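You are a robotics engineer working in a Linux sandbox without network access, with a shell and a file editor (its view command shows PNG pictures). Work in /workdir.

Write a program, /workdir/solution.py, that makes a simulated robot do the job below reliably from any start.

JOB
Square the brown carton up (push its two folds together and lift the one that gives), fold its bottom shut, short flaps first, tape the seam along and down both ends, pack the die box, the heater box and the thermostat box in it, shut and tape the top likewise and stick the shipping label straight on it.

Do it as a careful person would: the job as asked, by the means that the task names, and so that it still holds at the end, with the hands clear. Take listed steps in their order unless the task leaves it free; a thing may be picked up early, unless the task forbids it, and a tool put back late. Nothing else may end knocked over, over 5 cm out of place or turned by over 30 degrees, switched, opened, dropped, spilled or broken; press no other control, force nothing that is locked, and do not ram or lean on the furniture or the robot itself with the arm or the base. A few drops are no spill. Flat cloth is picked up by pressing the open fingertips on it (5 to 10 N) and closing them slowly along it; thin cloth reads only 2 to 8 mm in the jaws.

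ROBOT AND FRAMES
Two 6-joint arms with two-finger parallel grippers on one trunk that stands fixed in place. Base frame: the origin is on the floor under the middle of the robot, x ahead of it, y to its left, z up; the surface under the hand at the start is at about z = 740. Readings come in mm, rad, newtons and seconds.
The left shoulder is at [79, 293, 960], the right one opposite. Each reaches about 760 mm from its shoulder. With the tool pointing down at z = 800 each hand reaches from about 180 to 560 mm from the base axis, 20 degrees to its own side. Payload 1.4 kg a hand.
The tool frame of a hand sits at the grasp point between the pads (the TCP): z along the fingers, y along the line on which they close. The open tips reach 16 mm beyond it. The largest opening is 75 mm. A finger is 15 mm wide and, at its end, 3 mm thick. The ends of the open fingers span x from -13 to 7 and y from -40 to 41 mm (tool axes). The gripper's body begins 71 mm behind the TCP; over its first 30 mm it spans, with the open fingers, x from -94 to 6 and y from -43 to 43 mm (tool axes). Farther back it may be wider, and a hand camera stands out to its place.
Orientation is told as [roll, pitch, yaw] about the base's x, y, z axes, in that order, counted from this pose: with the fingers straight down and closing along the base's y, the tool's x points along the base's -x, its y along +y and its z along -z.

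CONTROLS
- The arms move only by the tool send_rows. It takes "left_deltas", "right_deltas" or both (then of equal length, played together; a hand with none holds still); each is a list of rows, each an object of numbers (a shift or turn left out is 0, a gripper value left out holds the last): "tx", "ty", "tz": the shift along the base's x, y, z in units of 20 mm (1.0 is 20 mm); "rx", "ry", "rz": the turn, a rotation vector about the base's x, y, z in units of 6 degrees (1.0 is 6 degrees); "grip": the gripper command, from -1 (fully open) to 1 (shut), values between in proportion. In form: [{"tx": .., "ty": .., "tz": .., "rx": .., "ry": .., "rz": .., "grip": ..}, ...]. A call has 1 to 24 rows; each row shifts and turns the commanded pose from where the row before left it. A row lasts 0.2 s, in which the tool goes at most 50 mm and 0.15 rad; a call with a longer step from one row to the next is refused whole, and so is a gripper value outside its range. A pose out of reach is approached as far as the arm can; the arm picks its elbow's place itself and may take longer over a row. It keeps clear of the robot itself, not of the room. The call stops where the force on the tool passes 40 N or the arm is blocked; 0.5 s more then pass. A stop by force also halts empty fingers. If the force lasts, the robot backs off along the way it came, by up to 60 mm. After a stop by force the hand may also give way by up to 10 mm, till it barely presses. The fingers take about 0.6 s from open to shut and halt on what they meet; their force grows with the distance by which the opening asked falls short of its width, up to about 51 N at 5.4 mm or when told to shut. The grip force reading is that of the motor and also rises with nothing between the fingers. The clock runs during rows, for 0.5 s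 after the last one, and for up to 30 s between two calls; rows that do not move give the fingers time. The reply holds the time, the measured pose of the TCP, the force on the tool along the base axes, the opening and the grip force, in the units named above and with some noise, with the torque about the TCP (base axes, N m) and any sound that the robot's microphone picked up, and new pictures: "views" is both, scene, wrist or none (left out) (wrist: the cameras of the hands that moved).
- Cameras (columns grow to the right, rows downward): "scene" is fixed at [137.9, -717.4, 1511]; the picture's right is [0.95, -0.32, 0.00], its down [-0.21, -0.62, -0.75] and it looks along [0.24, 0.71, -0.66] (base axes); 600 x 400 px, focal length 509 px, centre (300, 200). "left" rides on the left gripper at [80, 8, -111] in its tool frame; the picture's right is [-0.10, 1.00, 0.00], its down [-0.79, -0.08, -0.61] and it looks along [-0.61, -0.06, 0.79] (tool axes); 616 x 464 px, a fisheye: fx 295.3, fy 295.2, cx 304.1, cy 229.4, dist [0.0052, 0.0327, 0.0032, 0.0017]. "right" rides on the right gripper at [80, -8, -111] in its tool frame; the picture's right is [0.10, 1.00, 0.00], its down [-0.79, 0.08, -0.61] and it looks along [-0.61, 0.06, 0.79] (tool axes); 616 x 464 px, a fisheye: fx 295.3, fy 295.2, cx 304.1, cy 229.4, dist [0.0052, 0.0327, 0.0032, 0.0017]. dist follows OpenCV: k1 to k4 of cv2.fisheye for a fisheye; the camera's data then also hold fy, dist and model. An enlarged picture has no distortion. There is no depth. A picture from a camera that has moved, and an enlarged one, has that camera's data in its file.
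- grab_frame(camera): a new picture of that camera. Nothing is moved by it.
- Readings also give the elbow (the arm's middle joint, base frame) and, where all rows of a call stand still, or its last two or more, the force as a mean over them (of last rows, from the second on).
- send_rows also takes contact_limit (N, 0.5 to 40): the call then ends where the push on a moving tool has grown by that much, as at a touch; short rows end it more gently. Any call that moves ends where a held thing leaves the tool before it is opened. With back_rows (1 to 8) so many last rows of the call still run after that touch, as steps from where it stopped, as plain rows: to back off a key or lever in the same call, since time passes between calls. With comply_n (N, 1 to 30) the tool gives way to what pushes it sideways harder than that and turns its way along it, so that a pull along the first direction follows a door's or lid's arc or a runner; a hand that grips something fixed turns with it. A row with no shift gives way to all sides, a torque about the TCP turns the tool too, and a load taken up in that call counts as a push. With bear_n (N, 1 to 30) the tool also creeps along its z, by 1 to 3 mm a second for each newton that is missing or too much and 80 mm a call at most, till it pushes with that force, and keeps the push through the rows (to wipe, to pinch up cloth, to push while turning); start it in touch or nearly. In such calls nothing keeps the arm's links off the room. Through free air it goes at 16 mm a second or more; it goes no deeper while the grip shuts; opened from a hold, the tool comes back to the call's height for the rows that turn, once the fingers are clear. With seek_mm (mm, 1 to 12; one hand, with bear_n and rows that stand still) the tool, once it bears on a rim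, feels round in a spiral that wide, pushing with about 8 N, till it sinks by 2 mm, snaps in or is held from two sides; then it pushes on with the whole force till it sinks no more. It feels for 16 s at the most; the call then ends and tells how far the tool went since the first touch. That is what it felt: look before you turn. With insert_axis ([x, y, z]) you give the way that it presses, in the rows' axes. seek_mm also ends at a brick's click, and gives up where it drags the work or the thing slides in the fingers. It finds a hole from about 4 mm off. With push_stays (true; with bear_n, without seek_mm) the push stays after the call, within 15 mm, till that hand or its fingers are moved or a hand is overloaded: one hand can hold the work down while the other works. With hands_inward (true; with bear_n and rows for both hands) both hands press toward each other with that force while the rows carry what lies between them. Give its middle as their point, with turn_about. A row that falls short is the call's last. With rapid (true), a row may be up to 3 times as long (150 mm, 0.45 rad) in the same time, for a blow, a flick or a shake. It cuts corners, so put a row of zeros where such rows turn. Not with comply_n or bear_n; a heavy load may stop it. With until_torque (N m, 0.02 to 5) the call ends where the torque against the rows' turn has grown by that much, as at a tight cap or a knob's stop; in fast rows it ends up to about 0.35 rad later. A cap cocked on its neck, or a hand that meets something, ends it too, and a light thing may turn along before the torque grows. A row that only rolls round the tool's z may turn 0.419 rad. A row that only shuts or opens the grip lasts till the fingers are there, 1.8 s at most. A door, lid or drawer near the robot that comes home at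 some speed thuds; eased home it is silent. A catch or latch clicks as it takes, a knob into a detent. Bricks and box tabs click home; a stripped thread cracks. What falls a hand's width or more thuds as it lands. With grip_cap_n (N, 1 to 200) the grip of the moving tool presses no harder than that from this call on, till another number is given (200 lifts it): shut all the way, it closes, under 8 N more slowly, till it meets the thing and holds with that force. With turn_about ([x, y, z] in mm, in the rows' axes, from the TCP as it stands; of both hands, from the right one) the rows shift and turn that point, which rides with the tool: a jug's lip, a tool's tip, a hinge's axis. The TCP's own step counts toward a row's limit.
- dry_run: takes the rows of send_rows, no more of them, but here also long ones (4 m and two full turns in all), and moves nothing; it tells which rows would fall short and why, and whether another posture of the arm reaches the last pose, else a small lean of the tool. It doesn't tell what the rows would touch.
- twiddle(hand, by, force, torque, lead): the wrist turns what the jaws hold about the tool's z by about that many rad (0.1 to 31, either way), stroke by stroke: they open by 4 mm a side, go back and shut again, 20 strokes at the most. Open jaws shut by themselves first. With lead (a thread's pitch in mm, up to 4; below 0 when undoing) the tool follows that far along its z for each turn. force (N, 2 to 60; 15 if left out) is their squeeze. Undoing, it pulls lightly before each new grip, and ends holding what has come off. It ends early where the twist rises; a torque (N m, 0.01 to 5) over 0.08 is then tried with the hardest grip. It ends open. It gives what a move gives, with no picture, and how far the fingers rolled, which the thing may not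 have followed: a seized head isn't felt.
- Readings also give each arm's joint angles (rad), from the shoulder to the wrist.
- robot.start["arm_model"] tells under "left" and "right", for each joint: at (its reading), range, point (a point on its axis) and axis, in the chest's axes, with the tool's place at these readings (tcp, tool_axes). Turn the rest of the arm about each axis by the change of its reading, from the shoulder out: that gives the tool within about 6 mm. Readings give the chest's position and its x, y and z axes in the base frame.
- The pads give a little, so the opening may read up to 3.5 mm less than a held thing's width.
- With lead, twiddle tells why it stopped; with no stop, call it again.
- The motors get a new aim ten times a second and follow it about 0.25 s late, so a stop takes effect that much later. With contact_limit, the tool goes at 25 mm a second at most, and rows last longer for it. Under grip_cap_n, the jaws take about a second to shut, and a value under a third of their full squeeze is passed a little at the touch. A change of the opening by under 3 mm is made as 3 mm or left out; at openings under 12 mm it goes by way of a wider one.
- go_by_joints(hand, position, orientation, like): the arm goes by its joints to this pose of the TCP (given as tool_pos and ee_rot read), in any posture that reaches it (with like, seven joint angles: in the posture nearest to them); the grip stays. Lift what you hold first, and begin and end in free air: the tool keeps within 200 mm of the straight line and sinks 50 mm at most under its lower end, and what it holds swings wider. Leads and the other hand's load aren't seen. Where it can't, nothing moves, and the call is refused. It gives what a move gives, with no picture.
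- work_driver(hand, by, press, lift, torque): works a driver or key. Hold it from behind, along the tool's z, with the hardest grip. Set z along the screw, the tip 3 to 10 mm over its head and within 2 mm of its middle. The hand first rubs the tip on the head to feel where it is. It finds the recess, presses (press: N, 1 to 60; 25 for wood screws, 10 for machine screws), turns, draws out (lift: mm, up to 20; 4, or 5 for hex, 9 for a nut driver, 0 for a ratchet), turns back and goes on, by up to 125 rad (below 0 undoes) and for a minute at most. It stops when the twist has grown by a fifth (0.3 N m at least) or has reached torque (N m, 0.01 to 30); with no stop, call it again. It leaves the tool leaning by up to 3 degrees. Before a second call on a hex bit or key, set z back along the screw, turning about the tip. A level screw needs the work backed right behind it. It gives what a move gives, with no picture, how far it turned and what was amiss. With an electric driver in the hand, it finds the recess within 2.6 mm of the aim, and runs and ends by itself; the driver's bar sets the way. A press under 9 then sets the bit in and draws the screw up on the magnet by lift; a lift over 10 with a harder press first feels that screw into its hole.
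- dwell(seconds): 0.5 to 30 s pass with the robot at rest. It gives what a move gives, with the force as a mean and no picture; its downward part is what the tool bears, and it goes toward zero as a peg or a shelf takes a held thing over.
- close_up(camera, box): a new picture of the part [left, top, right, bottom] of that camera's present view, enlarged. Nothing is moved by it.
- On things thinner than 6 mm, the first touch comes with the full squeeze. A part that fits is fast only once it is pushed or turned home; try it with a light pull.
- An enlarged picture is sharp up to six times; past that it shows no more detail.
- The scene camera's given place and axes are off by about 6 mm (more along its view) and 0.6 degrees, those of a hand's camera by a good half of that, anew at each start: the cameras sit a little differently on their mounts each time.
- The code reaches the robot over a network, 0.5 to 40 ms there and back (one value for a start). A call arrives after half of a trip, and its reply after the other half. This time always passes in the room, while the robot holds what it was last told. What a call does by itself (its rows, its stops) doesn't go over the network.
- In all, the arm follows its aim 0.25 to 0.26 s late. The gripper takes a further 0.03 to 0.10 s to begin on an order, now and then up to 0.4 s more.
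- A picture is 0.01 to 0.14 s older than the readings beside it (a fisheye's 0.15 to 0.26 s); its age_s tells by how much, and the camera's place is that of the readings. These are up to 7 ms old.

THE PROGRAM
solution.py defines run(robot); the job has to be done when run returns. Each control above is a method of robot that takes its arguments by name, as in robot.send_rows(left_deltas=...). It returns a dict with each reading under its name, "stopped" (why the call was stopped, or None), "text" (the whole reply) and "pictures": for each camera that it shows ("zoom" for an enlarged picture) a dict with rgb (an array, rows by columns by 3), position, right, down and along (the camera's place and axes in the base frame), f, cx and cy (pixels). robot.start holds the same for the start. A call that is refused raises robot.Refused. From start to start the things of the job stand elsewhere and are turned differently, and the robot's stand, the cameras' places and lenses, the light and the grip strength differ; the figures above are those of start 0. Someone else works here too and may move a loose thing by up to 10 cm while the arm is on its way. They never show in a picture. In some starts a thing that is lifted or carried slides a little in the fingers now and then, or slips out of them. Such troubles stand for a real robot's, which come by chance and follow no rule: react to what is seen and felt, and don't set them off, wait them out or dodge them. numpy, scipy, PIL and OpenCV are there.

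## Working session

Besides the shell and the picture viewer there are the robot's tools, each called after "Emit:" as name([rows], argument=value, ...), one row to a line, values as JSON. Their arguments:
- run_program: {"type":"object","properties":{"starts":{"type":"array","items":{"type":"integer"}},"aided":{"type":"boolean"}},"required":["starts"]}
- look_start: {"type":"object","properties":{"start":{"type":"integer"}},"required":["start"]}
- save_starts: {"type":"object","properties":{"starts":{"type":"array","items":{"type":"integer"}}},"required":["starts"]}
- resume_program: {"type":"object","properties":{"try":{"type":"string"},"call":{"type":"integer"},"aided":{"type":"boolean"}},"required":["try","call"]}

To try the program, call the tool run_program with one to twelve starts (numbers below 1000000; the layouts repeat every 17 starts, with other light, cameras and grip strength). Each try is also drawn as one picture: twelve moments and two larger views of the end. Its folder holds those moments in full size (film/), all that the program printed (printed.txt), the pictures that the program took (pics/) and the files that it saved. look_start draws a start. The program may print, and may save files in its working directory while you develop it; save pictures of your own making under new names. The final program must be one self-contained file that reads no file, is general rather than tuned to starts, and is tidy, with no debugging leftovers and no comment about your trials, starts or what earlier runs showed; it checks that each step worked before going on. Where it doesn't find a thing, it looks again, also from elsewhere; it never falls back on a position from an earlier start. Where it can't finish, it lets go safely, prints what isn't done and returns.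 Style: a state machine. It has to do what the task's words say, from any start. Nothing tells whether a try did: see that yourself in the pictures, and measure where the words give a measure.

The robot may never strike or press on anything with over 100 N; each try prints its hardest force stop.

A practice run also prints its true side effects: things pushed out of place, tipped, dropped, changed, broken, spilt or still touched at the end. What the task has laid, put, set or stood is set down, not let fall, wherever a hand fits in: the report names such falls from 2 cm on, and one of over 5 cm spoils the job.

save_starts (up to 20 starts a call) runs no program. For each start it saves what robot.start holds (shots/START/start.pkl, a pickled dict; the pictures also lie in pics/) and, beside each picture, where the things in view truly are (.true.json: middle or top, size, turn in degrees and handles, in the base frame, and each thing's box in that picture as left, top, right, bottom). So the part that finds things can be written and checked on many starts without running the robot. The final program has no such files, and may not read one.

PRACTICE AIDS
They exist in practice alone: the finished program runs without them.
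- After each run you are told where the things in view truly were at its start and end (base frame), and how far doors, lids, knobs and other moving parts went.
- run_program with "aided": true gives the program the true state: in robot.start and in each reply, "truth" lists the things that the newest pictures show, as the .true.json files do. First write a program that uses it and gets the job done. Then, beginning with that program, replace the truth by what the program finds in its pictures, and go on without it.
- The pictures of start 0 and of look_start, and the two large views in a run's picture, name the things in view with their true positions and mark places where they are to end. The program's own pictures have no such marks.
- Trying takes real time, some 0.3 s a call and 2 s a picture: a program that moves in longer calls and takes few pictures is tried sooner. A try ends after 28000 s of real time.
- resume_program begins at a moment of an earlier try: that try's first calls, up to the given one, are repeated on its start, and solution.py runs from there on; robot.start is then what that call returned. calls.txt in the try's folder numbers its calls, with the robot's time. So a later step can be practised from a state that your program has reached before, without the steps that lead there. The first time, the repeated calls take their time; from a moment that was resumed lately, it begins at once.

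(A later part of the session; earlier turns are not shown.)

```bash
cd /workdir && sed -n 1,330p src/h_job.py
```

```text
# ---------------------------------------------------------------- the job

def tilted(degrees):
    """Tool axes with x along x and the fingers down, but pointing along x by so much."""
    return frame(V(sind(degrees), 0, -cosd(degrees)), x=EX)


def jaws(along, pitch, side, swivel):
    """Tool axes for pinching a sheet that runs along a level way but dips by pitch; the hand may swivel in the sheet's plane."""
    return frame(cosd(pitch)*along - sind(pitch)*EZ, x=side*cross(EZ, along)) @ rot(EY, swivel)


def squaring_axes(x, h, slant):
    """Tool axes of shut fingers that slant along the flat carton. The left hand leans back from what lies beyond, as far as the trunk lets it."""
    pitch = (h == LEFT)*np.clip((x[0] - 185*cosd(x[2]) - 325)/2, 0, 18)
    return rz(x[2]) @ rot(EY, slant) @ rz(90) @ rot(EY, -pitch) @ DOWN


def box_grips(box):
    length, width, height = 2*box.form[0].half
    grips = []
    for turn in (0, 180) + (90, 270)*int(length < 70):
        across = length if turn % 180 else width
        for tilt, shift, extra in grid((15, 0, -18, -35, -50), (0, -20, 20) if length > 70 else (0,), (24, 14)):
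            grips.append(Grip(rz(turn) @ V(shift, 0, height - 4), rz(turn) @ tilted(tilt), across, min(75, across + extra),
                              14, 0.05*abs(tilt) + 0.1*abs(shift) + 0.5*(24 - min(extra, 75 - across))))
    return grips


def packing_grips(name):
    _, length, width, height = BOXES[name]
    return [Grip(rz(turn) @ V(12*(length > 70), 0, height - 1), rz(turn) @ tilted(15), width, width + extra, 14, 0.5*(24 - extra))
            for turn in (0, 180) for extra in (23, 14)]


def handle_grips(form):
    """Grips on the gun's handle from the side that is up, with the hand clear of the rest of the gun."""
    handle, width = form[0], 32 if gun_roll(form) % 180 else 22
    grips = [Grip(handle.centre + (25 - back)*handle.axes[:, 0] - 4*EZ, rot(EY, -pitch) @ rz(turn) @ DOWN, width, width + 30, 200,
                  0.1*abs(pitch - 5) + 0.15*back + 0.02*turn) for pitch, turn, back in grid(range(-55, 51, 15), (0, 180), (0, 25, 50))]
    hand, need = Arm.hand_balls(width), 6 if gun_roll(form) else 2
    return [grip for grip in grips if min((part.distance(grip.at + hand[:, :3] @ grip.R.T) - hand[:, 3]).min() for part in form[1:]) > need]


def gun_turned(x, dx, dy, yaw):
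    """The gun's state after a shift, and a turn about its roll to this heading."""
    return V(*(V(x[0] + dx, x[1] + dy, 0) + (rz(x[2]) - rz(yaw)) @ GUN[1].centre)[:2], yaw)


TAPING_GRIP = Grip(V(-62, -19, 25), tilted(33), 20, 52, 200)
TIPPING = {0: (0, 0, 0, 0), 90: (38, 0, 15, 0), 180: (266, 12, 2, 270), 270: (322, 0, 4, 0)}
ROLLER = V(141, -50, 29)
SHORT_FOLD = ((-2, 58, 0, 4), (20, 55, 20, 4), (41, 43, 45, 4), (52, 22, 70, 4), (53, 2, 90, 4), (52, -11, 90, 4))
LONG_FOLD = ((-4, 58, 0, 7), (8, 58, 15, 7), (20, 55, 25, 7), (32, 48, 35, 7), (41, 41, 45, 7), (47, 31, 53, 7), (52, 19, 64, 7),
             (53, 4, 90, 6), (53, 2, 90, 9))
PACKING = -137
HAND_RIM = np.vstack([grid(np.linspace(-94, 6, 6), (-43, 43), (-71,)), grid((-94, -44, 6), (-26, 26), (-58,)), grid((-33, 6), (-10, 10), (-22,))])
LANES = {'die box': (1, 42, 44, 16), 'heater box': (1, 40, -21, 2), 'thermostat box': (-1, 65, 3, 7)}


class Job(Hands):
    """The state machine. Each state looks, acts, checks what came of it and names the next state."""

    TRIES = collections.defaultdict(lambda: 7, square_up=14, ready_gun=14, return_gun=14, find_box=13, ready_box=12)
    REMEDIES = {'pack': 'find_box', 'ready_box': 'find_box', 'tape_end': 'ready_gun'}
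    STEPS = ('square the carton up', 'fold the bottom shut', 'tape the bottom', 'pack the boxes', 'shut the top', 'tape the top',
             'stick the label on straight')

    def __init__(self, rig):
        super().__init__(rig)
        self.visits, self.troubled = collections.Counter(), False
        self.gun, self.gun_moved = self.things['tape gun'], False
        self.folded = self.taped = 0
        self.fold_height, self.label_hold, self.order, self.done = 6.8, (1, 0), list(LANES), set()

    def step(self, state):
        if self.troubled:
            self.recover()
        return getattr(self, state)()

    def run(self, state='survey'):
        while state != 'end':
            stage = state, self.carton.form.lower_shut, self.folded, self.taped, len(self.packed)
            self.tries = self.visits[stage] = self.visits[stage] + 1
            if self.tries > self.TRIES[state]:
                state = {'return_gun': 'withdraw', 'withdraw': 'end'}.get(state, 'return_gun')
                continue
            try:
                state = self.step(state)
            except (Trouble, ValueError, ArithmeticError, cv2.error) as why:
                print(f"{state.replace('_', ' ')}: {why}")
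                state, self.troubled = getattr(why, 'remedy', None) or self.REMEDIES.get(state, state), True
        left = [step for step in self.STEPS if step not in self.done] + ['put the tape gun back']*self.gun_moved
        print('Not done: ' + ', '.join(left) if left else 'The job is done.')

    def recover(self):
        """Frees the hands, so that a state can begin anew."""
        self.back_off()
        for h, (name, _) in list(self.held.items()):
            self.things[name].forms = fallen_forms(name)
            self.put(h, self.things[name].x)
        self.troubled = False

    def survey(self):
        self.sight.survey()
        self.measure_table()
        return 'ready_gun'

    def measure_table(self):
        """The table reaches at least as far as what stands on it; the room's wall may be right beside that."""
        feet = np.vstack([self.things[name].corners() for name in (*BOXES, 'label feeder')] + [self.carton.place - 70*EX])
        self.feet, self.left_end, self.right_end = feet, max(340, feet[:, 1].max()), min(-600, self.gun.blocks()[1].centre[1] - 150)
        self.space.room_parts.append(Block((500, self.left_end + 290, 1000), (2000, 400, 2000)))

    def front(self, y):
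        """From where on there is table for certain."""
        return np.minimum(330, (self.feet[:, 0] + 0.12*np.abs(self.feet[:, 1] - np.asarray(y)[..., None])).min(-1))

    def best_grip(self, h, name, grips, *states):
        rate = np.min([self.rate_grips(h, name, grips, x) for x in states], 0)
        worth = np.minimum(rate, 15) - [grip.cost for grip in grips] - 100*(rate < 3)
        return grips[np.argmax(worth)], worth.max()

    def drag(self, h, name, spots, grips, need=0):
        """Presses the shut fingers on one of these spots of a thing, and slides it toward where one of these grips fits."""
        rig, thing = self.rig, self.things[name]
        balls, shifts = thing.balls(), []
        for shift in grid(range(-75, 76, 25), range(-75, 76, 25), (0,)):
            way = thing.place + balls[:, :3] @ thing.axes.T + np.linspace(0, 1, 5)[:, None, None]*shift
            room, (x, y, _) = (self.space.distance(way, [name]) - balls[:, 3]).min(1), way[-1].T
            on_top = (shift[0] >= 0 or x.min() > self.front(y).max()) and (shift[1]*y.mean() <= 0 or np.abs(y).max() < self.left_end)
            if on_top:
                cost = 0.02*norm(shift) - 0.1*min(room[-1], 40) + 4*max(0, min(room[0], 5) - room.min())
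                shifts.append((self.best_grip(h, name, grips, thing.x + shift)[1] - cost, shift))
        shift, options = max(shifts, key=lambda option: option[0])[1], []
        axes = np.array([frame(sind(pitch)*toward(a) - cosd(pitch)*EZ, x=toward(a + c))
                         for pitch, a, c in grid(range(5, 56, 10), range(0, 360, 20), range(0, 360, 30))])
        for cost, spot in enumerate(thing.place + spots @ thing.axes.T):
            rates = np.min([self.space.rate(h, spot + way, axes, gap=0, tips=False, **{how: [name]})
                            for way, how in ((50*EZ, 'touching'), (0, 'touching'), (shift, 'without'))], 0)
            options += [(min(rate, 20) - 20*R[2, 2] - cost + self.space.random.uniform(0, min(6, self.tries - 1)), spot, R)
                        for rate, R in zip(rates, axes) if rate > need]
        if not options or not shift.any():
            return False
        _, spot, R = max(options, key=lambda option: option[0])
        self.space.approach(**{h: Goal(spot + 50*EZ, R, 0)})
        self.sight.recheck(name, h)
        rig.move(**{h: Goal(spot + 15*EZ)}, settle=2)
        rig.move(**{h: Goal(spot, push=TOUCH)}, speed=50)
        end, thing.forms = spot - self.press(h, -EZ, 10)*EZ + shift, fallen_forms(name)
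        rig.move(**{h: Goal(end, push=4*unit(shift) - 10*EZ)}, speed=40)
        thing.x = thing.x + shift
        rig.move(**{h: [Goal(end + 5*EZ, push=TOUCH), Goal(end + 50*EZ)]}, speed=100)
        return True

    def gun_room(self, x):
        balls = Thing(GUN).balls()
        return (self.space.distance(on_table(x) + balls[:, :3] @ rz(x[2]).T, ['tape gun']) - balls[:, 3]).min()

    def near_edge(self, x):
        """By how much the gun in this state lacks the room to tip over and roll without leaving the table."""
        roll = on_table(x) + rz(x[2]) @ GUN[1].centre
        return max(0, self.right_end + 190 - roll[1]) + max(0, self.front(roll[1]) + 130 - roll[0])

    def gun_stand(self):
        """Where the gun lies so that the hand can take it from the front, out of the carton's way."""
        home, grips, options = self.gun.x, handle_grips(GUN), []
        roll = self.gun.blocks()[1].centre
        for dx, dy, yaw in grid((0, -30, 30, -60, -90), (0, -35, -70, 30), (45, 39, 58, 70, 82)):
            x = gun_turned(home, dx, dy, yaw)
            reach = min(*(self.rate_grips(RIGHT, 'tape gun', [TAPING_GRIP], x + off)[0] for off in (V(12, -12, 4), V(-12, 12, -4))),
                        max(0, self.best_grip(RIGHT, 'tape gun', grips, home, x)[1] + 8))
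            cost = 0.03*(abs(dx) + abs(dy)) + 0.1*max(0, roll[1] + dy + 470) + 0.2*max(0, self.front(x[1]) + 40 - roll[0] - dx)
            options.append((min(self.gun_room(x), 25) + min(reach, 18) - cost, x))
        return max(options, key=lambda option: option[0])[1]

    def move_gun(self, x):
        """One step on the gun's way to lying in this state: it is slid into reach, set down so that it tips over toward its
        plate, or carried as near as one grip allows."""
        gun, grips, roll = self.gun, handle_grips(self.gun.form), gun_roll(self.gun.form)
        release, rock, lift, after = TIPPING[roll]
        handle, tipped = gun.form[0], gun_form(release, rock)[0]
        righted = rot(EY, -heading(handle.axes[::2, 0])) @ rot(EX, roll)
        tip = tipped.centre + lift*EZ - tipped.axes @ righted.T @ handle.centre, tipped.axes @ righted.T
        rates, ends = self.rate_grips(RIGHT, 'tape gun', grips, gun.x), [grip.moved(*tip) for grip in grips]
        onward, usable, options = handle_grips(gun_form(after)), set(), []
        for dx, dy, turn in grid((0, -40, 40), (0, 40, -40, 80), sorted(range(-160, 181, 20), key=abs)):
            spot, exact = gun_turned(x, dx, dy, x[2] + turn), not (dx or dy or turn or roll)
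            room = min(self.gun_room(spot), self.rate_grips(RIGHT, 'tape gun', onward, spot).max(), 15)
            place = 15 if exact else room - 0.04*(abs(dx) + abs(dy)) - 0.06*abs(turn) - 0.12*self.near_edge(spot)
            for grip, here, there in zip(grips, rates, self.rate_grips(RIGHT, 'tape gun', ends, spot)):
                usable |= {grip} if there > 5 else set()
                options += [(min(here, there, 15) - grip.cost + place, grip, spot)]*int(min(here, there) > 3)
            if exact and options:
                break
        if not options:
            tail = handle.centre - 50*handle.axes[:, 0] + 11*EZ
            spots = [tail]*int(tail[2] < 33) + [gun.form[1].centre*FLAT + gun.form[1].corners()[:, 2].max()*EZ]
            expect(usable and any(self.drag(RIGHT, 'tape gun', spot[None], list(usable)) for spot in spots), 'no way to take the tape gun')
            self.gun_moved = True
            return
        _, grip, spot = max(options, key=lambda option: option[0])
        self.take(RIGHT, 'tape gun', grip)
        grip, way = self.held[RIGHT][1].moved(*tip), V(*(spot - gun.x)[:2], wrap(spot[2] - gun.x[2]))
        self.held[RIGHT], self.gun_moved, gun.form = ('tape gun', grip), True, gun_form(after)
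        if not roll and abs(way[2]) < 75 and all(self.gun_room(gun.x + s*way) > 0 for s in (0.25, 0.5, 0.75)):
            self.rig.move(right=[grip.goal(gun.x + s*way, up=25) for s in (0.5, 1)], speed=100, turn=30)
        self.put(RIGHT, spot)

    def find_gun(self):
        """After a fall or a slide the gun may also have pushed the carton."""
        if self.gun.forms:
            self.sight.seek('carton')
        if not self.sight.seek('tape gun'):
            self.gun.forms = fallen_forms('tape gun', 15)
            raise Trouble("can't find the tape gun")

    def bring_gun(self, x):
        """Tells whether the gun lies on its plate in this state; if it doesn't, it is moved."""
        gun = self.gun
        if gun_roll(gun.form) or max(norm(gun.x[:2] - x[:2])/15, abs(wrap(gun.x[2] - x[2]))/7) > max(1, self.tries/4):
            self.move_gun(x)
            return False
        gun.forms = []
        return True

    def ready_gun(self):
        """Lays the gun ready for taping: at first, and after a mishap."""
        self.find_gun()
        if not self.gun_moved:
            self.gun_home, self.gun_place = self.gun.x.copy(), self.gun_stand()
        if not self.bring_gun(self.gun_place):
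            return 'ready_gun'
        return 'check_tape' if self.folded else 'make_room'

    def squaring_room(self, x):
        """Points that the carton and the hands pass while it is squared up."""
        wall = [(-170 - d, v, d + 5) for d in range(0, 101, 20) for v in np.linspace(-121, 121, 9)]
        hands = [u*toward(x[2]) + (HAND_RIM - back*EZ) @ squaring_axes(x, h, slant).T
                 for h, u, slant, back in ((LEFT, -185, -28, 16), (LEFT, -190, -41, 16), (LEFT, -190, -41, 55), (RIGHT, 186, 25, 16))]
        return np.vstack([on_table(x) + np.vstack([wall @ rz(x[2]).T, *hands]), self.sweep([x], [0])])

    def working_room(self, place):
        """Points that the standing carton passes as it is turned."""
        return on_table(place) + np.array([r*toward(a) + z*EZ for r in (50, 100, 135) for a in range(0, 360, 12) for z in (20, 75)])

    def choose_places(self):
        """Where the carton is squared up, and where it then stands."""
        fixed, yaw = ['carton', *BOXES], self.carton.x[2]
        front = float(self.front(-120))

        def worth(points, enough=20):
            near = np.minimum(self.space.distance(points, ['carton']), 15)
            return 2*min(self.space.distance(points, fixed).min(), enough) + 0.3*np.mean(np.sort(near)[:10]).clip(-20)
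        self.bench = max(grid((370, 385, 400, 415), range(-170, -99, 15)),
                         key=lambda p: worth(self.working_room(p)) - 0.1*abs(p[1] + 125) - 0.15*abs(p[0] - max(385, front + 90)))
        base = self.rig.arm[LEFT].base
        self.packing_place = max(((base + r*toward(a))[:2] for r, a in grid((490, 505, 518), np.arange(-55.5, -46, 1.5))),
                                 key=lambda p: worth(self.working_room(p)) - 0.15*abs(p[0] - max(370, front + 70)) - 0.02*norm(p - base[:2]))
        self.flat_place = max(grid(range(325, 441, 15), range(-260, -39, 15), yaw + wrap(V(-90, -98, -82) - yaw)),
                              key=lambda x: worth(self.squaring_room(x), 28) - 0.4*abs(wrap(x[2] + 90))
                              - 0.04*abs(x[1] + 130) - 0.1*abs(x[0] - 385) - 0.3*max(0, front + 60 - x[0])
                              - 2*max(0, 325 + 185*abs(cosd(x[2])) - x[0]))
        states, sides, _ = self.way_for_carton(self.flat_place, BOXES)
        self.keep_free = np.vstack([self.sweep(states, sides), self.squaring_room(self.flat_place), self.packing_room()])

    def packing_room(self):
        return np.vstack([self.working_room(self.bench), self.working_room(self.packing_place)])

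    def rate_packing(self, name, xs, **changes):
        """How well a box in these states can be taken when its turn has come, and the carton stands ready."""
        places, R = np.column_stack([xs[:, :2], np.full(len(xs), TABLE)]), turns(xs[:, 2])
        gone = dict.fromkeys(self.order[:self.order.index(name) + 1])
        with self.space.supposing(changes | gone | {'carton': bulk(V(*self.packing_place, PACKING), (216, 156, 176))}):
            return np.max([np.min([self.space.rate(LEFT, places + R @ (grip.at - back*grip.R[:, 2]), R @ grip.R, TCP, gap=grip.opening)
                                   for back in (0, 35, 70)], 0) for grip in packing_grips(name)], 0)

    def spots_for(self, name, keep_free, needed):
        """Free places for a box, the handiest first; it can be taken from there for packing at least as well as needed."""
        xs = grid(range(220, 541, 20), np.arange(60, self.left_end, 20), range(0, 180, 15))
        R, part = turns(xs[:, 2]), box_forms(name)[0][0]
        places = np.column_stack([xs[:, :2], np.full(len(xs), TABLE)])
        rim = places[:, None] + (part.centre + grid(np.linspace(-1, 1, 6), (-1, 0, 1), (0,))*part.half) @ np.swapaxes(R, 1, 2)
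        room = self.space.distance(rim, [name]).min(1)
        keep = (room > 16) & (rim[..., 1].max(1) < self.left_end) & (rim[..., 0].min(1) > np.maximum(210, self.front(xs[:, 1]) - 10))
        xs, R, places, room = xs[keep], R[keep], places[keep], room[keep]
        aside, reach = part.distance((keep_free - places[:, None]) @ R).min(1), self.rate_packing(name, xs)
        worth = (np.clip(reach, -5, 15) + 0.4*np.minimum(room, 50) + np.minimum(aside, 22)
                 - 0.02*np.linalg.norm(places - self.things[name].place, axis=1))
        return [xs[k] for k in np.argsort(-worth) if reach[k] > needed and aside[k] > 8]

    def move_box(self, name, keep_free, needed, leeway=0):
        """Sets a box down at a better place, and flat if it lies on its side; tells whether the hand could get it to one."""
        box, options = self.things[name], []
        _, width, height = 2*box.form[0].half
        grips = [grip for grip in box_grips(box) if width > height or grip.width == width]
        rates = self.rate_grips(LEFT, name, grips, box.x)
        if rates.max() < 3:
            return self.drag(LEFT, name, V(0, 0, height) + np.outer((0, -0.35, 0.35, -0.7, 0.7), box.form[0].half*EX), grips, leeway)

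        def tipped(grip, side):
            """The grip in which a box on its side stands on an edge, and falls flat when it is let go."""
            turn = rot(EX, 58*side)
            return grip.moved(side*(turn @ V(0, width/2, 0) + height/2*EY), turn) if width < height else grip
        ways = [(grip, side, rate) for grip, rate in zip(grips, rates) if rate > 3 for side in (1, -1)[:1 + int(width < height)]]
        earlier = self.order[len(self.packed):self.order.index(name)]
        ends, flat = [tipped(grip, side) for grip, side, _ in ways], box_forms(name)[0]
        for spot in self.spots_for(name, keep_free, needed)[:120]:
            found = [(min(rate, end, 15) - grip.cost, grip, side, x) for x in (spot, spot - V(0, 0, 180))
                     for (grip, side, rate), end in zip(ways, self.rate_grips(LEFT, name, ends, x)) if end > 3]
            if found and len(options) < 12:
                worth, *how = max(found, key=lambda option: option[0])
                there = {name: bulk(spot, 2*flat[0].half)}
                spared = sum(min(5, self.rate_packing(other, self.things[other].x[None], **there)[0]) for other in earlier)
                options.append((worth + spared - 0.3*len(options) + self.space.random.uniform(0, min(3, self.tries - 1)), *how))
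            elif found:
                break
        if options:
            _, grip, side, x = max(options, key=lambda option: option[0])
            self.take(LEFT, name, grip)
            self.held[LEFT], box.form = (name, tipped(self.held[LEFT][1], side)), flat
            self.put(LEFT, x)
        return bool(options)

    def take_stock(self):
        for name in self.things:
            self.sight.locate(name)
        return 'make_room' if self.carton.flat else 'square_up'

    def make_room(self):
```

View /tmp/m.png

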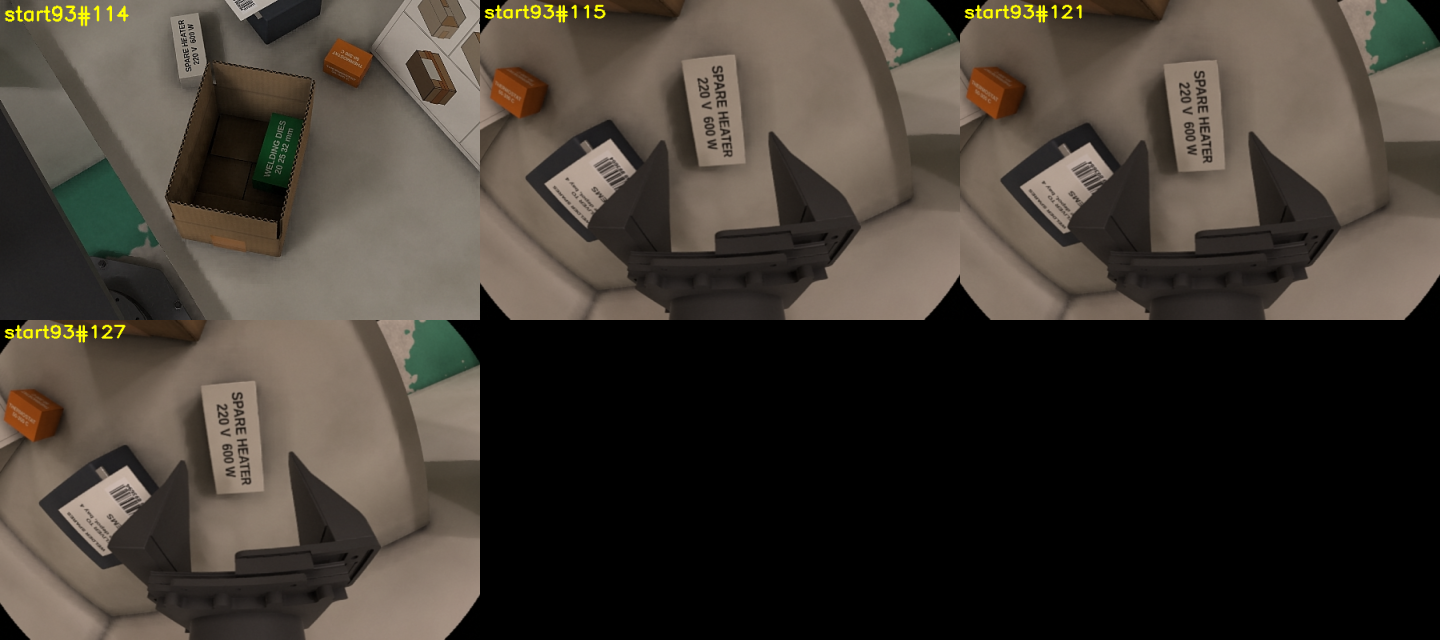

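```bash
cd /workdir && sed -n 330,775p src/h_job.py | awk '/def find_box/,/def shut_top|def peel_label|def tip_over/' | head -120; grep -n "def " src/h_job.py | sed -n 25,80p
```

```text
    def find_box(self):
        """Looks for the next box, and at first or after a mishap also for what lies round it."""
        if len(self.packed) == len(self.order):
            self.done.add('pack the boxes')
            return 'fold_short_flap'
        carton, (name, *others) = self.carton, self.order[len(self.packed):]
        box = self.things[name]
        self.sight.locate('carton')
        for other in ['label feeder', *others]*(self.tries > 1 or not self.packed):
            self.sight.seek(other, [LEFT])
        if not self.sight.seek(name, [LEFT]) or (np.abs((box.place - carton.place) @ carton.axes)[:2] < carton.reach()).all():
            expect(box.forms and self.tries > 2, f"can't find the {name}")
            print(f'The {name} slipped out on its way and lies nowhere on the table: it is taken to be in the carton.')
            self.packed.append(name)
            del self.space.things[name]
            return 'find_box'
        _, width, height = box.form[0].half
        return 'pack' if width > height and self.rate_packing(name, box.x[None])[0] > 3 else 'ready_box'

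    def ready_box(self):
        """Lays the next box so that it can be taken for packing; if need be the carton makes way for that, or another box goes first."""
        name = self.order[len(self.packed)]
        if self.tries > 4 or not self.move_box(name, self.packing_room(), 5, 18):
            self.turn_carton(-90, self.bench - V(0, 45))
            if not self.move_box(name, self.packing_room(), 5):
                self.order.append(self.order.pop(len(self.packed)))
        return 'find_box'

    def pack(self):
        """Packs the next box: the long ones side by side at one end, the small one at the other."""
        rig, name = self.rig, self.order[len(self.packed)]
        box = self.things[name]
        self.turn_carton(PACKING, self.packing_place)
        self.stand_aside(RIGHT)
        grip, worth = self.best_grip(LEFT, name, packing_grips(name), box.x)
        expect(worth > -50 or self.rate_grips(LEFT, name, [grip], box.x)[0] > -3, f'no way to take the {name}', 'ready_box')
        self.take(LEFT, name, grip)
        _, a, w, lean = LANES[name]

        def goal(*where, **how):
            origin, axes = self.lane(name)(*where)
            axes = axes @ rz(180*(grip.R[0, 0] < 0))
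            return Goal(origin + axes @ grip.at, axes @ grip.R, point=TCP, **how)

        def midway(up, **how):
            """As upright as the arm allows, with the hand midway between the long flaps."""
            slant = high - (182 - up)/14
            return goal(a - 15, min(1.4*slant, 22) + aside, up, slant, **how)
        grip, aside = self.held[LEFT][1], 0
        for high in range(10, 41, 3):
            if self.space.rate(LEFT, midway(182).at, midway(182).R, TCP) > 10:
                break
        self.space.approach(left=midway(182))
        self.sight.recheck('carton', LEFT, 'scene', tolerance=25)
        self.feel_grip(LEFT)
        way = []
        for _ in range(3):
            rig.move(left=midway(182), settle=3)
            if self.lower(LEFT, [midway(up, push=TOUCH) for up in (125, 103, 86, 70)]) < 10:
                way = [goal(a, w, 50, lean), midway(70)]
                rig.move(left=way[0], speed=100, settle=3)
                if self.lower(LEFT, [goal(a, w, up, lean, push=TOUCH) for up in (33, 22, 13)]) < (12 if self.tries < 4 else 40):
                    self.packed.append(name)
                    self.let_go(LEFT, grip.width + 7)
                break
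            aside += math.copysign(8, rig.lag(LEFT) @ toward(PACKING + 90))
        rig.move(left=[*way, midway(182)], speed=120)
        expect(name in self.packed, f"the {name} doesn't go in")
        return 'find_box'

    def pinch(self, pitch, back, up=0, **how):
        """The jaws at the label's free end on the feeder."""
        feeder = self.things['label feeder']
        along = feeder.axes[:, 1]
        return Goal(feeder.place - (47 + back)*along + (75 + up)*EZ, jaws(along, pitch, *self.label_hold), **how)

    def label_place(self):
        """The middle of the label on the carton, beside the seam as on the leaflet, and the way along it."""
        along = toward(wrap(self.carton.x[2] + 75, 180) - 75)
        return self.carton.top + 27*cross(along, EZ), along

    def laying(self, slope, back=0, up=0, off=0, **how):
        """The jaws while the label's far end lies on the carton, and the rest of it slopes up to them."""
        middle, along = self.label_place()
        return Goal(middle + off + (57 - back)*along - 101*(cosd(slope)*along - sind(slope)*EZ) + up*EZ, jaws(along, 32, *self.label_hold), **how)

    def plan_label(self):
        """Chooses how the jaws hold the label; returns their pitch at the feeder, and the carton's heading."""
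        def rate(goal, *ways):
            at, R = map(np.array, zip(*((goal(*way).at, goal(*way).R) for way in ways)))
            return min(15, self.space.rate(LEFT, at, R, gap=26, touching=['carton', 'label feeder']).min())
        carton, before, options = self.carton, self.carton.x.copy(), []
        for self.label_hold in map(tuple, grid((1, -1), range(-36, 37, 12))):
            taken, pitch = max((rate(self.pinch, (pitch, 0), (pitch, 40), (pitch, 0, 130)) - 0.3*abs(pitch - 30), pitch) for pitch in range(20, 49, 4))
            for yaw in (-90, -78, -66, -54):
                carton.x[:3] = *self.bench, yaw
                laid = rate(self.laying, (46, 0, 35), (8,), (8, 110, 70))
                options.append((min(taken, laid) + 0.2*(taken + laid) - 0.2*abs(self.label_hold[1]) - 0.02*abs(yaw + 90), self.label_hold, pitch, yaw))
        carton.x, (_, self.label_hold, pitch, yaw) = before, max(options)
        return pitch, yaw

    def peel_label(self):
243:    def working_room(self, place):
247:    def choose_places(self):
252:        def worth(points, enough=20):
267:    def packing_room(self):
270:    def rate_packing(self, name, xs, **changes):
278:    def spots_for(self, name, keep_free, needed):
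292:    def move_box(self, name, keep_free, needed, leeway=0):
301:        def tipped(grip, side):
325:    def take_stock(self):
330:    def make_room(self):
340:    def square_up(self):
364:    def push_back(self):
378:    def slanted(self, h, degrees):
381:    def touch_folds(self, u):
388:        def tips(height, **how):
408:    def lift_fold(self, anchor, hinge, u):
412:        def push(angle, force):
418:        def go(*steps):
435:    def overbend(self, anchor, hinge, u):
439:        def over(at, slant, beyond=20):
442:        def swing(radius, *angles):
452:    def stand_up(self):
465:    def fold_short_flap(self):
471:    def crease_short_flaps(self):
479:        def both(*steps, **how):
493:    def fold_long_flap(self):
503:    def tape_end(self):
513:        def roller(far, up, push=None, aside=0):
519:        def holder(up, push=None):
555:    def check_tape(self):
568:    def tip_over(self):
580:    def lane(self, name):
586:    def find_box(self):
605:    def ready_box(self):
614:    def pack(self):
625:        def goal(*where, **how):
630:        def midway(up, **how):
656:    def pinch(self, pitch, back, up=0, **how):
662:    def label_place(self):
667:    def laying(self, slope, back=0, up=0, off=0, **how):
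672:    def plan_label(self):
674:        def rate(goal, *ways):
687:    def peel_label(self):
705:    def lay_label(self):
720:        def dab(far):
738:    def check_peel(self):
751:    def check_label(self):
763:    def return_gun(self):
771:    def withdraw(self):
```

```bash
cd /workdir && cat src/c_things.py | sed -n 1,212p | grep -n "FEEDER\|BOXES\|feeder" ; grep -n "def hand_balls" -A22 src/b_arm.py; sed -n 1,80p src/d_space.py; sed -n 760,783p runs/122_start93/log.txt | cut -c1-200
```

```text
154:BOXES = {'heater box': ('white', 115, 46, 36), 'die box': ('green', 110, 52, 40), 'thermostat box': ('orange', 62, 46, 38)}
163:FEEDER = [Block((0, 30.3, 36.5), (119, 109, 73), 'dark'), Block((0, 0, 75), (76, 114, 0.2), 'white')]
180:    paint, a, b, c = BOXES[name]
203:    if name in BOXES:
209:    things = {'carton': Carton(), 'label feeder': Thing(FEEDER), 'tape gun': Thing(GUN, gloss=0.12)}
210:    return things | {name: Thing(box_forms(name)[0], 180, 0.65, weight=1.5) for name in reversed(BOXES)}
129:    def hand_balls(gap):
130-        """Balls that cover the hand, as centres in the tool's axes and radii; the fingertips come first."""
131-        fingers = [(x, s*(gap/2 + r - 1), z, r) for z, xs, r in (
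132-            (12, (-3, 2), 4), (-2, (-11, 0), 6), (-18, (-22, -2), 8), (-35, (-38, -21, -4), 10), (-53, (-72, -50, -28, -7), 13))
133-            for x in xs for s in (-1, 1)]
134-        body = [(x, y, -84, 14) for x in (-80, -56, -32, -8) for y in (-29, 29)] + [(-80, 0, -84, 14), (-8, 0, -84, 14)]
135-        return np.array(fingers + body + [(-44, 0, -115, 31), (-44, 0, -145, 33), (20, 0, -115, 10), (50, 0, -120, 10), (90, 0, -121, 20)])
136-
137-    def spheres(self, q, gap=None):
138-        """Centres and radii of balls that cover the hand, what it holds and the arm."""
139-        local = np.vstack([self.hand_balls(self.gap if gap is None else gap), self.held])
140-        points, R, axes = self.chain(q)
141-        shoulder, elbow, knuckle, wrist, tcp = (points[..., k, :] for k in range(5))
142-        crank = elbow + 60*unit(cross(knuckle - elbow, axes[..., 2, :]))
143-        out, up = self.side*axes[..., 4, :], (knuckle - wrist)/self.WRIST
144-        links = [wrist, wrist + 45*out] + [wrist + 74*out + 18*(a*up + b*axes[..., 3, :]) for a in (-1, 1) for b in (-1, 1)]
145-        links += [knuckle + s*(crank - knuckle) for s in (0, 0.25, 0.5, 0.75, 1)]
146-        links += [elbow + s*(shoulder - elbow) for s in (0, 0.25, 0.5, 0.75, 1)]
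147-        centres = np.concatenate([tcp[..., None, :] + local[:, :3] @ np.swapaxes(R, -1, -2), np.stack(links, -2)], -2)
148-        return centres, np.concatenate([local[:, 3], [38, 34, 16, 16, 16, 16, 42, 38, 38, 45, 50, 48, 40, 40, 40, 45]])
149-
150-
151-class Goal:
# ---------------------------------------------------------------- free space

class Space:
    """Plans the arms' ways among the things that are known."""

    def __init__(self, rig):
        self.rig, self.arm, self.things = rig, rig.arm, {}
        chest = V(*rig.now['chest position'])
        self.body = [Block(chest - 390*EZ, (392, 1100, 600)), Block(chest - 260*EZ, (216, 1000, 600))]
        self.room_parts = [Block((500, 0, TABLE - 200), (2000, 3000, 400))]
        self.random = np.random.default_rng(0)

    @contextlib.contextmanager
    def supposing(self, changes):
        """For a while other things stand in for the named ones; None takes one away."""
        before = self.things
        self.things = {name: thing for name, thing in (before | changes).items() if thing}
        try:
            yield
        finally:
            self.things = before

    def blocks(self, without=()):
        return [block for name, thing in self.things.items() if name not in without for block in thing.blocks()]

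    def distance(self, points, without=()):
        """From each point to the nearest thing."""
        return np.min([block.distance(points) for block in self.blocks(without)], 0)

    def clearance(self, h, q, gap=None, without=(), touching=(), tips=True):
        """Least distance from an arm in these postures to the things, the table and the robot's body.

        The things without are left out; those that it is touching don't count for the fingers, nor does anything for loose tips."""
        centres, radii = self.arm[h].spheres(q, gap)
        body = [Block(block.centre, 2*(block.half + self.rig.berth)) for block in self.body]
        parts = [(body, slice(7 - Arm.LINKS)), (self.blocks([*without, *touching]) + self.room_parts, slice(0 if tips else Arm.TIPS, None)),
                 ([block for name in touching for block in self.things[name].blocks()], slice(Arm.FINGERS, None))]
        return np.min([(block.distance(centres[..., balls, :]) - radii[balls]).min(-1) for blocks, balls in parts for block in blocks], 0)

    def apart(self, left, right, gaps=(None, None)):
        """Least distance between the arms in these postures."""
        (a, ra), (b, rb) = self.arm[LEFT].spheres(left, gaps[0]), self.arm[RIGHT].spheres(right, gaps[1])
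        square = dot(a, a)[..., :, None] + dot(b, b)[..., None, :] - 2*a @ np.swapaxes(b, -1, -2)
        return (np.sqrt(np.maximum(square, 0)) - ra[:, None] - rb).min((-1, -2))

    def room(self, moving, gap=None):
        """Clearance of the moving arms, also from each other."""
        q = {h: moving.get(h, self.arm[h].q) for h in HANDS}
        least = self.apart(q[LEFT], q[RIGHT]) - 25
        for h in moving:
            least = np.minimum(least, self.clearance(h, q[h]))
        return least

    def free(self, start, end, need):
        """Is the straight way by the joints clear? Near its ends less room will do."""
        n = 2 + int(max(np.abs(end[h] - start[h]).max() for h in end)/0.05)
        s = np.linspace(0, 1, n)
        room = self.room({h: start[h] + s[:, None]*(end[h] - start[h]) for h in end})
        steps = np.arange(n)
        return bool((room >= np.minimum(need, np.minimum(room[0] + 3*steps, room[-1] + 3*steps[::-1]) - 2)).all())

    def route(self, h, end):
        """Postures that lead one arm to a posture: straight, by one other, or along trees of ways that grow from both ends."""
        arm, random = self.arm[h], self.random
        start = arm.q
        lifted = np.array([arm.solve(p + up*EZ, R)[0] for p, R in map(arm.pose, (start, end)) for up in (50, 100, 160, 230)])

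        def link(ways, via, need):
            return next(([*way, via] for way in ways if self.free({h: way[-1]}, {h: via}, need)), [])
        for need, rounds in (25, 2), (12, 4), (4, 5), (self.room({h: np.array([start, end])}).min().clip(-15, 4) - 2, 3):
            if link([[start]], end, need):
                return [end]
            trees = [[start]], [[end]]
            for grown in range(rounds):
                a, b = (random.choice([way[-1] for way in tree], 600) for tree in trees)
                vias = a + random.uniform(-0.2, 1.2, (600, 1)).clip(0, 1)*(b - a) + random.normal(size=(600, 6))*random.uniform(0.1, 0.5, (600, 1))
                vias = np.vstack([lifted, sorted(vias, key=lambda q: norm(q - start) + norm(q - end))]) if grown < 2 else vias
                vias = vias[arm.margin(vias) > np.clip(need, 2, 10)]
                for via in vias[self.room({h: vias}) > need + 10][:80]:
                    there, onward = links = [link(tree[:1] + sorted(tree[1:], key=lambda way: norm(way[-1] - via))[:2*grown], via, need)
[578] t927 grasp:1535<take:1558<move_gun:1833<bring_gun | r [ 429 -603 806] e[ 3.3 -3.3 -9.6] r1 F[ 4 -3 -1] g52
[579] pic#151 right C[356,-4,792]y43t90 fb=90 kb=90 rb=90
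   RECHECK tape gun x=[ 473. -538.   39.] err=[-8.8 -4.1 -0.8] m0.95 s0.80 n102
[581] t929 grasp:1537<take:1558<move_gun:1833<bring_gun | r [ 429 -599 795] e[ 0.1 -1 2.2] r0 F[-2 1 0] g52
[582] t930 grasp:1537<take:1558<move_gun:1833<bring_gun | r [ 431 -601 797] e[ 2.3 -2.7 4.1] r1 F[-4 4 0] g52
[583] t931 grasp:1537<take:1558<move_gun:1833<bring_gun | r [ 430 -600 795] e[ 1.3 -2 2.3] r0 F[ 1 -1 2] g52
[583] t931 grasp:1537<take:1558<move_gun:1833<bring_gun | r [ 430 -600 795] e[ 1.3 -2 2.3] r0 F[ 1 -1 2] g52
[584] t932 grasp:1538<take:1558<move_gun:1833<bring_gun | r [ 436 -595 768] e[-0.7 -3.5 2.5] r0 F[-0 -0 1] g52
[585] t935 grasp:1543<take:1558<move_gun:1833<bring_gun | r [ 440 -591 751] e[-1.3 -2.6 0.6] r0 F[-3 -1 4] g22
[586] t936 take:1559<move_gun:1833<bring_gun:1852<retur | r [ 427 -591 775] e[ -7.8 2.5 -15.8] r2 F[ 1 0 -6] g22
[587] t938 move_gun:1837<bring_gun:1852<return_gun:2396 | r [ 470 -608 801] e[-3.7 -6.1 10.9] r1 F[-4 4 -4] g22
[588] t939 put:1601<move_gun:1838<bring_gun:1852<return | r [ 479 -601 794] e[ 0.4 -0.9 1.3] r0 F[-3 2 -5] g22
[589] t940 put:1602<move_gun:1838<bring_gun:1852<return | r [ 474 -603 799] e[ 0 -0.4 -0.7] r0 F[-1 0 -2] g22
[590] t941 lower:1585<put:1603<move_gun:1838<bring_gun: | r [ 474 -603 787] e[ 0.6 -0.9 1.1] r0 F[-1 -1 -3] g22
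[591] t942 lower:1585<put:1603<move_gun:1838<bring_gun: | r [ 474 -603 774] e[ 0.8 -0.9 0.8] r0 F[ 1 -0 -3] g22
[592] t943 lower:1585<put:1603<move_gun:1838<bring_gun: | r [ 476 -604 767] e[ 2.1 -1.5 3.4] r1 F[-0 0 -3] g22
[593] t945 let_go:1595<leave:1609<put:1604<move_gun:183 | r [ 487 -598 752] e[8 1.4 3.4] r2 F[ 0 -1 1] g52
[594] t946 leave:1610<put:1604<move_gun:1838<bring_gun: | r [ 455 -613 832] e[3.1 0.2 0.1] r2 F[ 0 1 -1] g52
=== return_gun call 594 t946
[595] pic#152 scene C[356,-4,792]y43t90 fb=90 kb=90 rb=90
   LOCATE tape gun x=[ 528. -557.   27.] err=[-6.8 -1.2 -0.2]
=== withdraw call 595 t946
[596] t949 make_way:775<stand_aside:1312<withdraw:2403 | l [ 612 267 1147] e[-2.6 -1.3 -0.4] r0 F[ 0 0 -2] g69
[597] t951 withdraw:2404 | l [ 613 268 1146] e[-1.8 -0.1 -1.2] r0 F[-4 -0 -1] g75 | r [ 462 -609 821] e[4.8 1.8 4.8] r1 F[-2 1 0] g75
```

View /workdir/runs/122_start93/film.png

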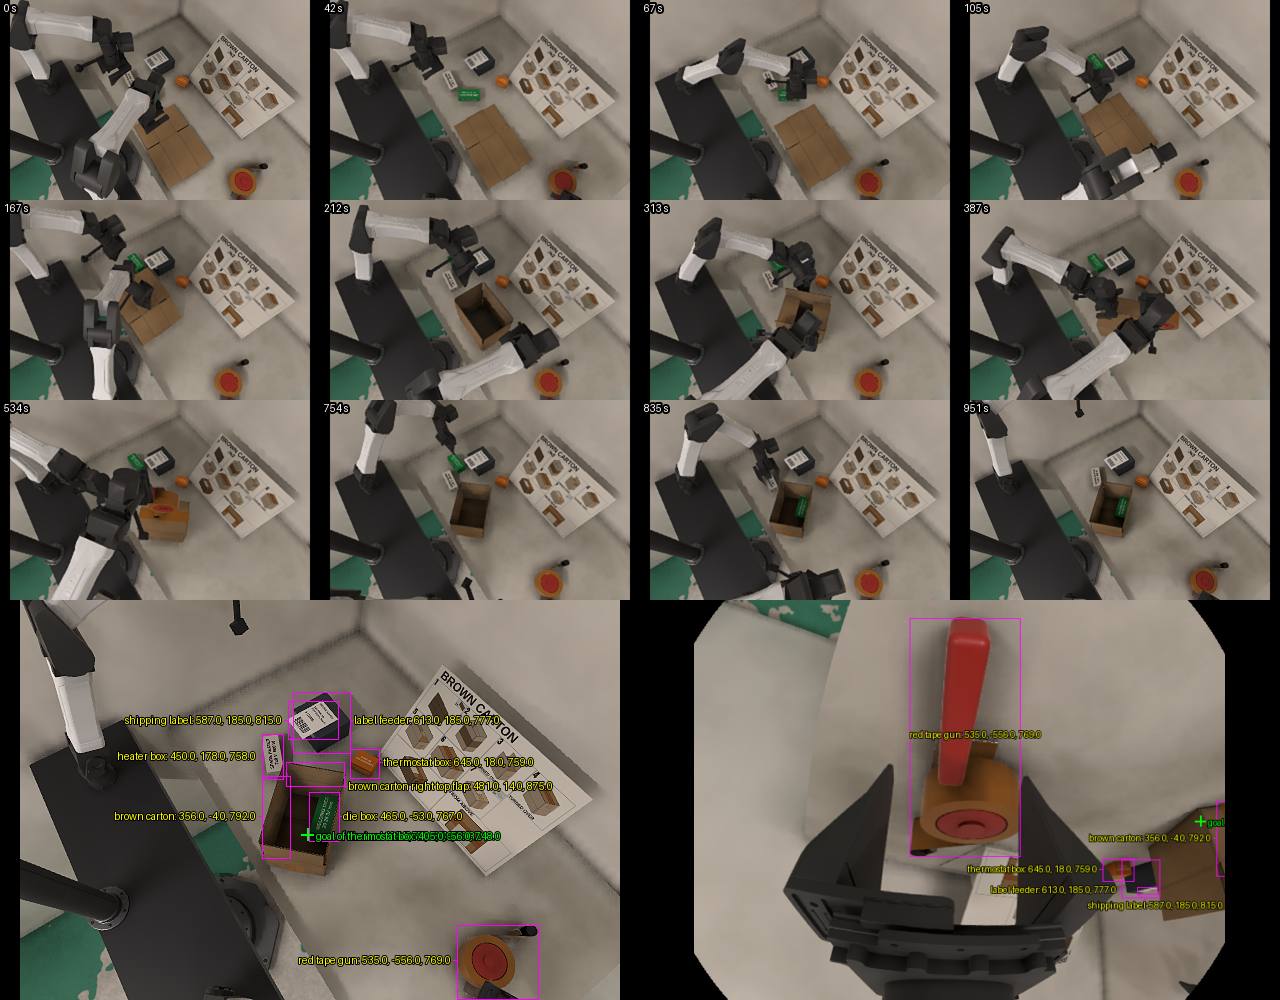

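```bash
cd /workdir && sed -n 80,145p src/d_space.py; cat tools/sv.py | head -30; grep -n "TROUBLE" runs/122_start98/log.txt | cut -c1-170 | head -30
```

```text
                    there, onward = links = [link(tree[:1] + sorted(tree[1:], key=lambda way: norm(way[-1] - via))[:2*grown], via, need)
                                             for tree in trees]
                    if there and onward:
                        return there[1:] + onward[-2::-1]
                    for tree, way in zip(trees, links):
                        tree += [way]*bool(way)
        return None

    def travel(self, gaps={}, **ends):
        """Takes the named arms to these postures: together if that is clear, else one by one."""
        ends = {h: q for h, q in ends.items() if np.abs(q - self.arm[h].q).max() > 0.005 or h in gaps}
        if ends and self.free({h: self.arm[h].q for h in ends}, ends, 25):
            return self.rig.move(**{h: Goal(q=q, gap=gaps.get(h)) for h, q in ends.items()})
        while ends:
            for h in ends:
                way = self.route(h, ends[h]) if self.room({h: ends[h]}) > -15 else None
                if way is not None:
                    self.rig.move(**{h: [Goal(q=q, gap=gaps.get(h)) for q in way]})
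                    del ends[h]
                    break
            else:
                raise Trouble(f"no free way for the {' or '.join(ends)} arm")

    def rate(self, h, at, R, point=TIP, **how):
        """How well poses are reached: the lesser of the joints' margin (degrees) and the clearance (mm)."""
        q, margin = self.arm[h].solve(at - R @ point, R)
        return np.minimum(margin, self.clearance(h, q, **how) + 5)

    def approach(self, **goals):
        """Takes the named hands to goals in free air; the jaws shut on the way, but open only there."""
        gaps = {h: goal.gap for h, goal in goals.items() if goal.gap is not None}
        wider = {h: Goal(gap=gaps.pop(h)) for h in list(gaps) if gaps[h] > self.arm[h].gap + 3}
        self.travel(gaps, **{h: self.posture(h, goal.at, goal.R, goal.point) for h, goal in goals.items()})
        if wider:
            self.rig.move(**wider, hold=1)

    def posture(self, h, at, R, point=TIP):
        q, margin = self.arm[h].solve(at - R @ point, R)
        if margin < -5:
            raise Trouble(f'out of reach for the {h} arm')
        return q

    def hiding(self, h, q, eye, points):
        """The share of these points that an arm hides from a camera."""
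        centres, radii = self.arm[h].spheres(q)
        sight, offset = unit(points - eye), centres - eye
        along = offset @ sight.T
        hit = (dot(offset, offset)[..., None] - along**2 < (radii[:, None] + 8)**2) & (along < np.linalg.norm(points - eye, axis=1))
        return hit.any(-2).mean(-1)

    def make_way(self, eye, points, hands=HANDS, berth=0):
        """Takes the arms out of a camera's sight of these points, and at least a berth away from them."""
        ends = {}
        for h in hands:
            arm = self.arm[h]
            turns = (0, 20) if h == LEFT else (-100, -80, -60, -40, -20, 0, 20)
            q = np.radians([(turn, lift, bend, np.clip(pitch - lift - bend, -70, 70), 90, 0) for turn in turns
                            for lift in (-40, -20, 0, 20) for bend in (60, 80, 100, 120) for pitch in (120, 160)])
            q[:, 5] = np.clip(arm.q[5], -0.8, 0.8)
            q = np.vstack([arm.q, q])
            near = np.linalg.norm((arm.spheres(q)[0] - points.mean(0))*FLAT, axis=-1).min(1) < berth
            cost = np.abs(q - arm.q).max(1) + 12*self.hiding(h, q, eye, points) + 10*near
            ends[h] = q[np.argmin(cost + 20*((self.room({h: q}) < 30) | (arm.margin(q) < 8)))]
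        self.travel(**ends)


# exec this; then job,view=shot('runs/064_start7',k); draw(view,blocks,out)
import glob, json, os
from PIL import Image
exec(''.join(open(f).read() for f in sorted(glob.glob('/workdir/src/[a-y]_*.py')))+open('/workdir/src/dev.py').read())
ROBOT=None
def pic(f):
    d=json.load(open(f[:-4]+'.json')); d['rgb']=np.array(Image.open(f).convert('RGB')); return d
def unpack(f):
    r=Up(io.BytesIO(zlib.decompress(open(f,'rb').read()))).load(); r[0].sight.wide.grey=np.zeros((400,600)); return r
def files(d): return [f for f in sorted(glob.glob(d+'/pics/*.png'),key=lambda f:(int(os.path.basename(f).split('_')[0]),f)) if not os.path.basename(f).startswith('000')]
def shot(d,k):
    job,cam,kw=unpack(f'{d}/sv_{k:03d}.pkl'); F=files(d); n=len(glob.glob(d+'/sv_*.pkl')); f=F[len(F)-n+k-1]
    return job,Sight0.view(job.sight,cam,pic(f),**kw)
def draw(view,blocks,out=None,paint=None):
    im=np.clip(view.rgb*170,0,255) if paint is None else np.dstack([np.clip(view.paint(paint),0,1)*255]*3)
    im=(im*(0.55+0.45*view.whole[...,None])).astype(np.uint8).copy()
    o=view.outline(blocks) if blocks else None
    if o is not None:
        a,b,sh,n,p=o; uv=view.project(np.vstack([k.corners() for k in blocks])); at=uv[a]+sh[:,None]*(uv[b]-uv[a])
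        off,clear,sight=view.edges(at,n,p,5)
        for q,f,c,s in zip(at,off,clear,sight): cv2.circle(im,(round(q[0]),round(q[1])),1,(0,255,0) if c>0.3 and abs(f)<2.5 else (255,0,0) if s else (0,120,255),-1)
    if out: Image.fromarray(im).save(out)
    return im
def sheet(ims,out='/tmp/m.png',cols=3,w=520):
    ims=[cv2.resize(i,(w,w*2//3),interpolation=cv2.INTER_AREA) for i in ims]; ims+=[0*ims[0]]*(-len(ims)%cols)
    Image.fromarray(np.vstack([np.hstack(ims[i:i+cols]) for i in range(0,len(ims),cols)])).save(out)
def log(*a): pass
275:TROUBLE the right hand was stopped: stopped in row 13 (right hand): the held thing left the tool; the commanded pose is now the measured one ['tape_end:2153', 'approa
354:TROUBLE shows
355:TROUBLE the tape isn't on the seam ['check_tape:2190', 'expect:35']
471:TROUBLE the right hand was stopped: stopped in row 18 (right hand): the held thing left the tool; the commanded pose is now the measured one ['tape_end:2153', 'approa
505:TROUBLE the tape gun is no longer where it was ['ready_gun:1862', 'bring_gun:1852', 'move_gun:1829', '<genexpr>:1829', 'drag:1777', 'recheck:2479', 'recheck:1273', 'e
547:TROUBLE the tape gun is no longer where it was ['ready_gun:1862', 'bring_gun:1852', 'move_gun:1829', '<genexpr>:1829', 'drag:1777', 'recheck:2479', 'recheck:1273', 'e
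558:TROUBLE the tape gun is no longer where it was ['ready_gun:1862', 'bring_gun:1852', 'move_gun:1829', '<genexpr>:1829', 'drag:1777', 'recheck:2479', 'recheck:1273', 'e
587:TROUBLE no way to take the tape gun ['ready_gun:1862', 'bring_gun:1852', 'move_gun:1829', 'expect:35']
616:TROUBLE no way to take the tape gun ['ready_gun:1862', 'bring_gun:1852', 'move_gun:1829', 'expect:35']
648:TROUBLE the tape gun is no longer where it was ['ready_gun:1862', 'bring_gun:1852', 'move_gun:1829', '<genexpr>:1829', 'drag:1777', 'recheck:2479', 'recheck:1273', 'e
679:TROUBLE can't find the tape gun ['ready_gun:1859', 'find_gun:1846']
709:TROUBLE no way to take the tape gun ['ready_gun:1862', 'bring_gun:1852', 'move_gun:1829', 'expect:35']
740:TROUBLE can't find the tape gun ['ready_gun:1859', 'find_gun:1846']
771:TROUBLE can't find the tape gun ['ready_gun:1859', 'find_gun:1846']
782:TROUBLE the tape gun is no longer where it was ['ready_gun:1862', 'bring_gun:1852', 'move_gun:1829', '<genexpr>:1829', 'drag:1777', 'recheck:2479', 'recheck:1273', 'e
813:TROUBLE can't find the tape gun ['ready_gun:1859', 'find_gun:1846']
```

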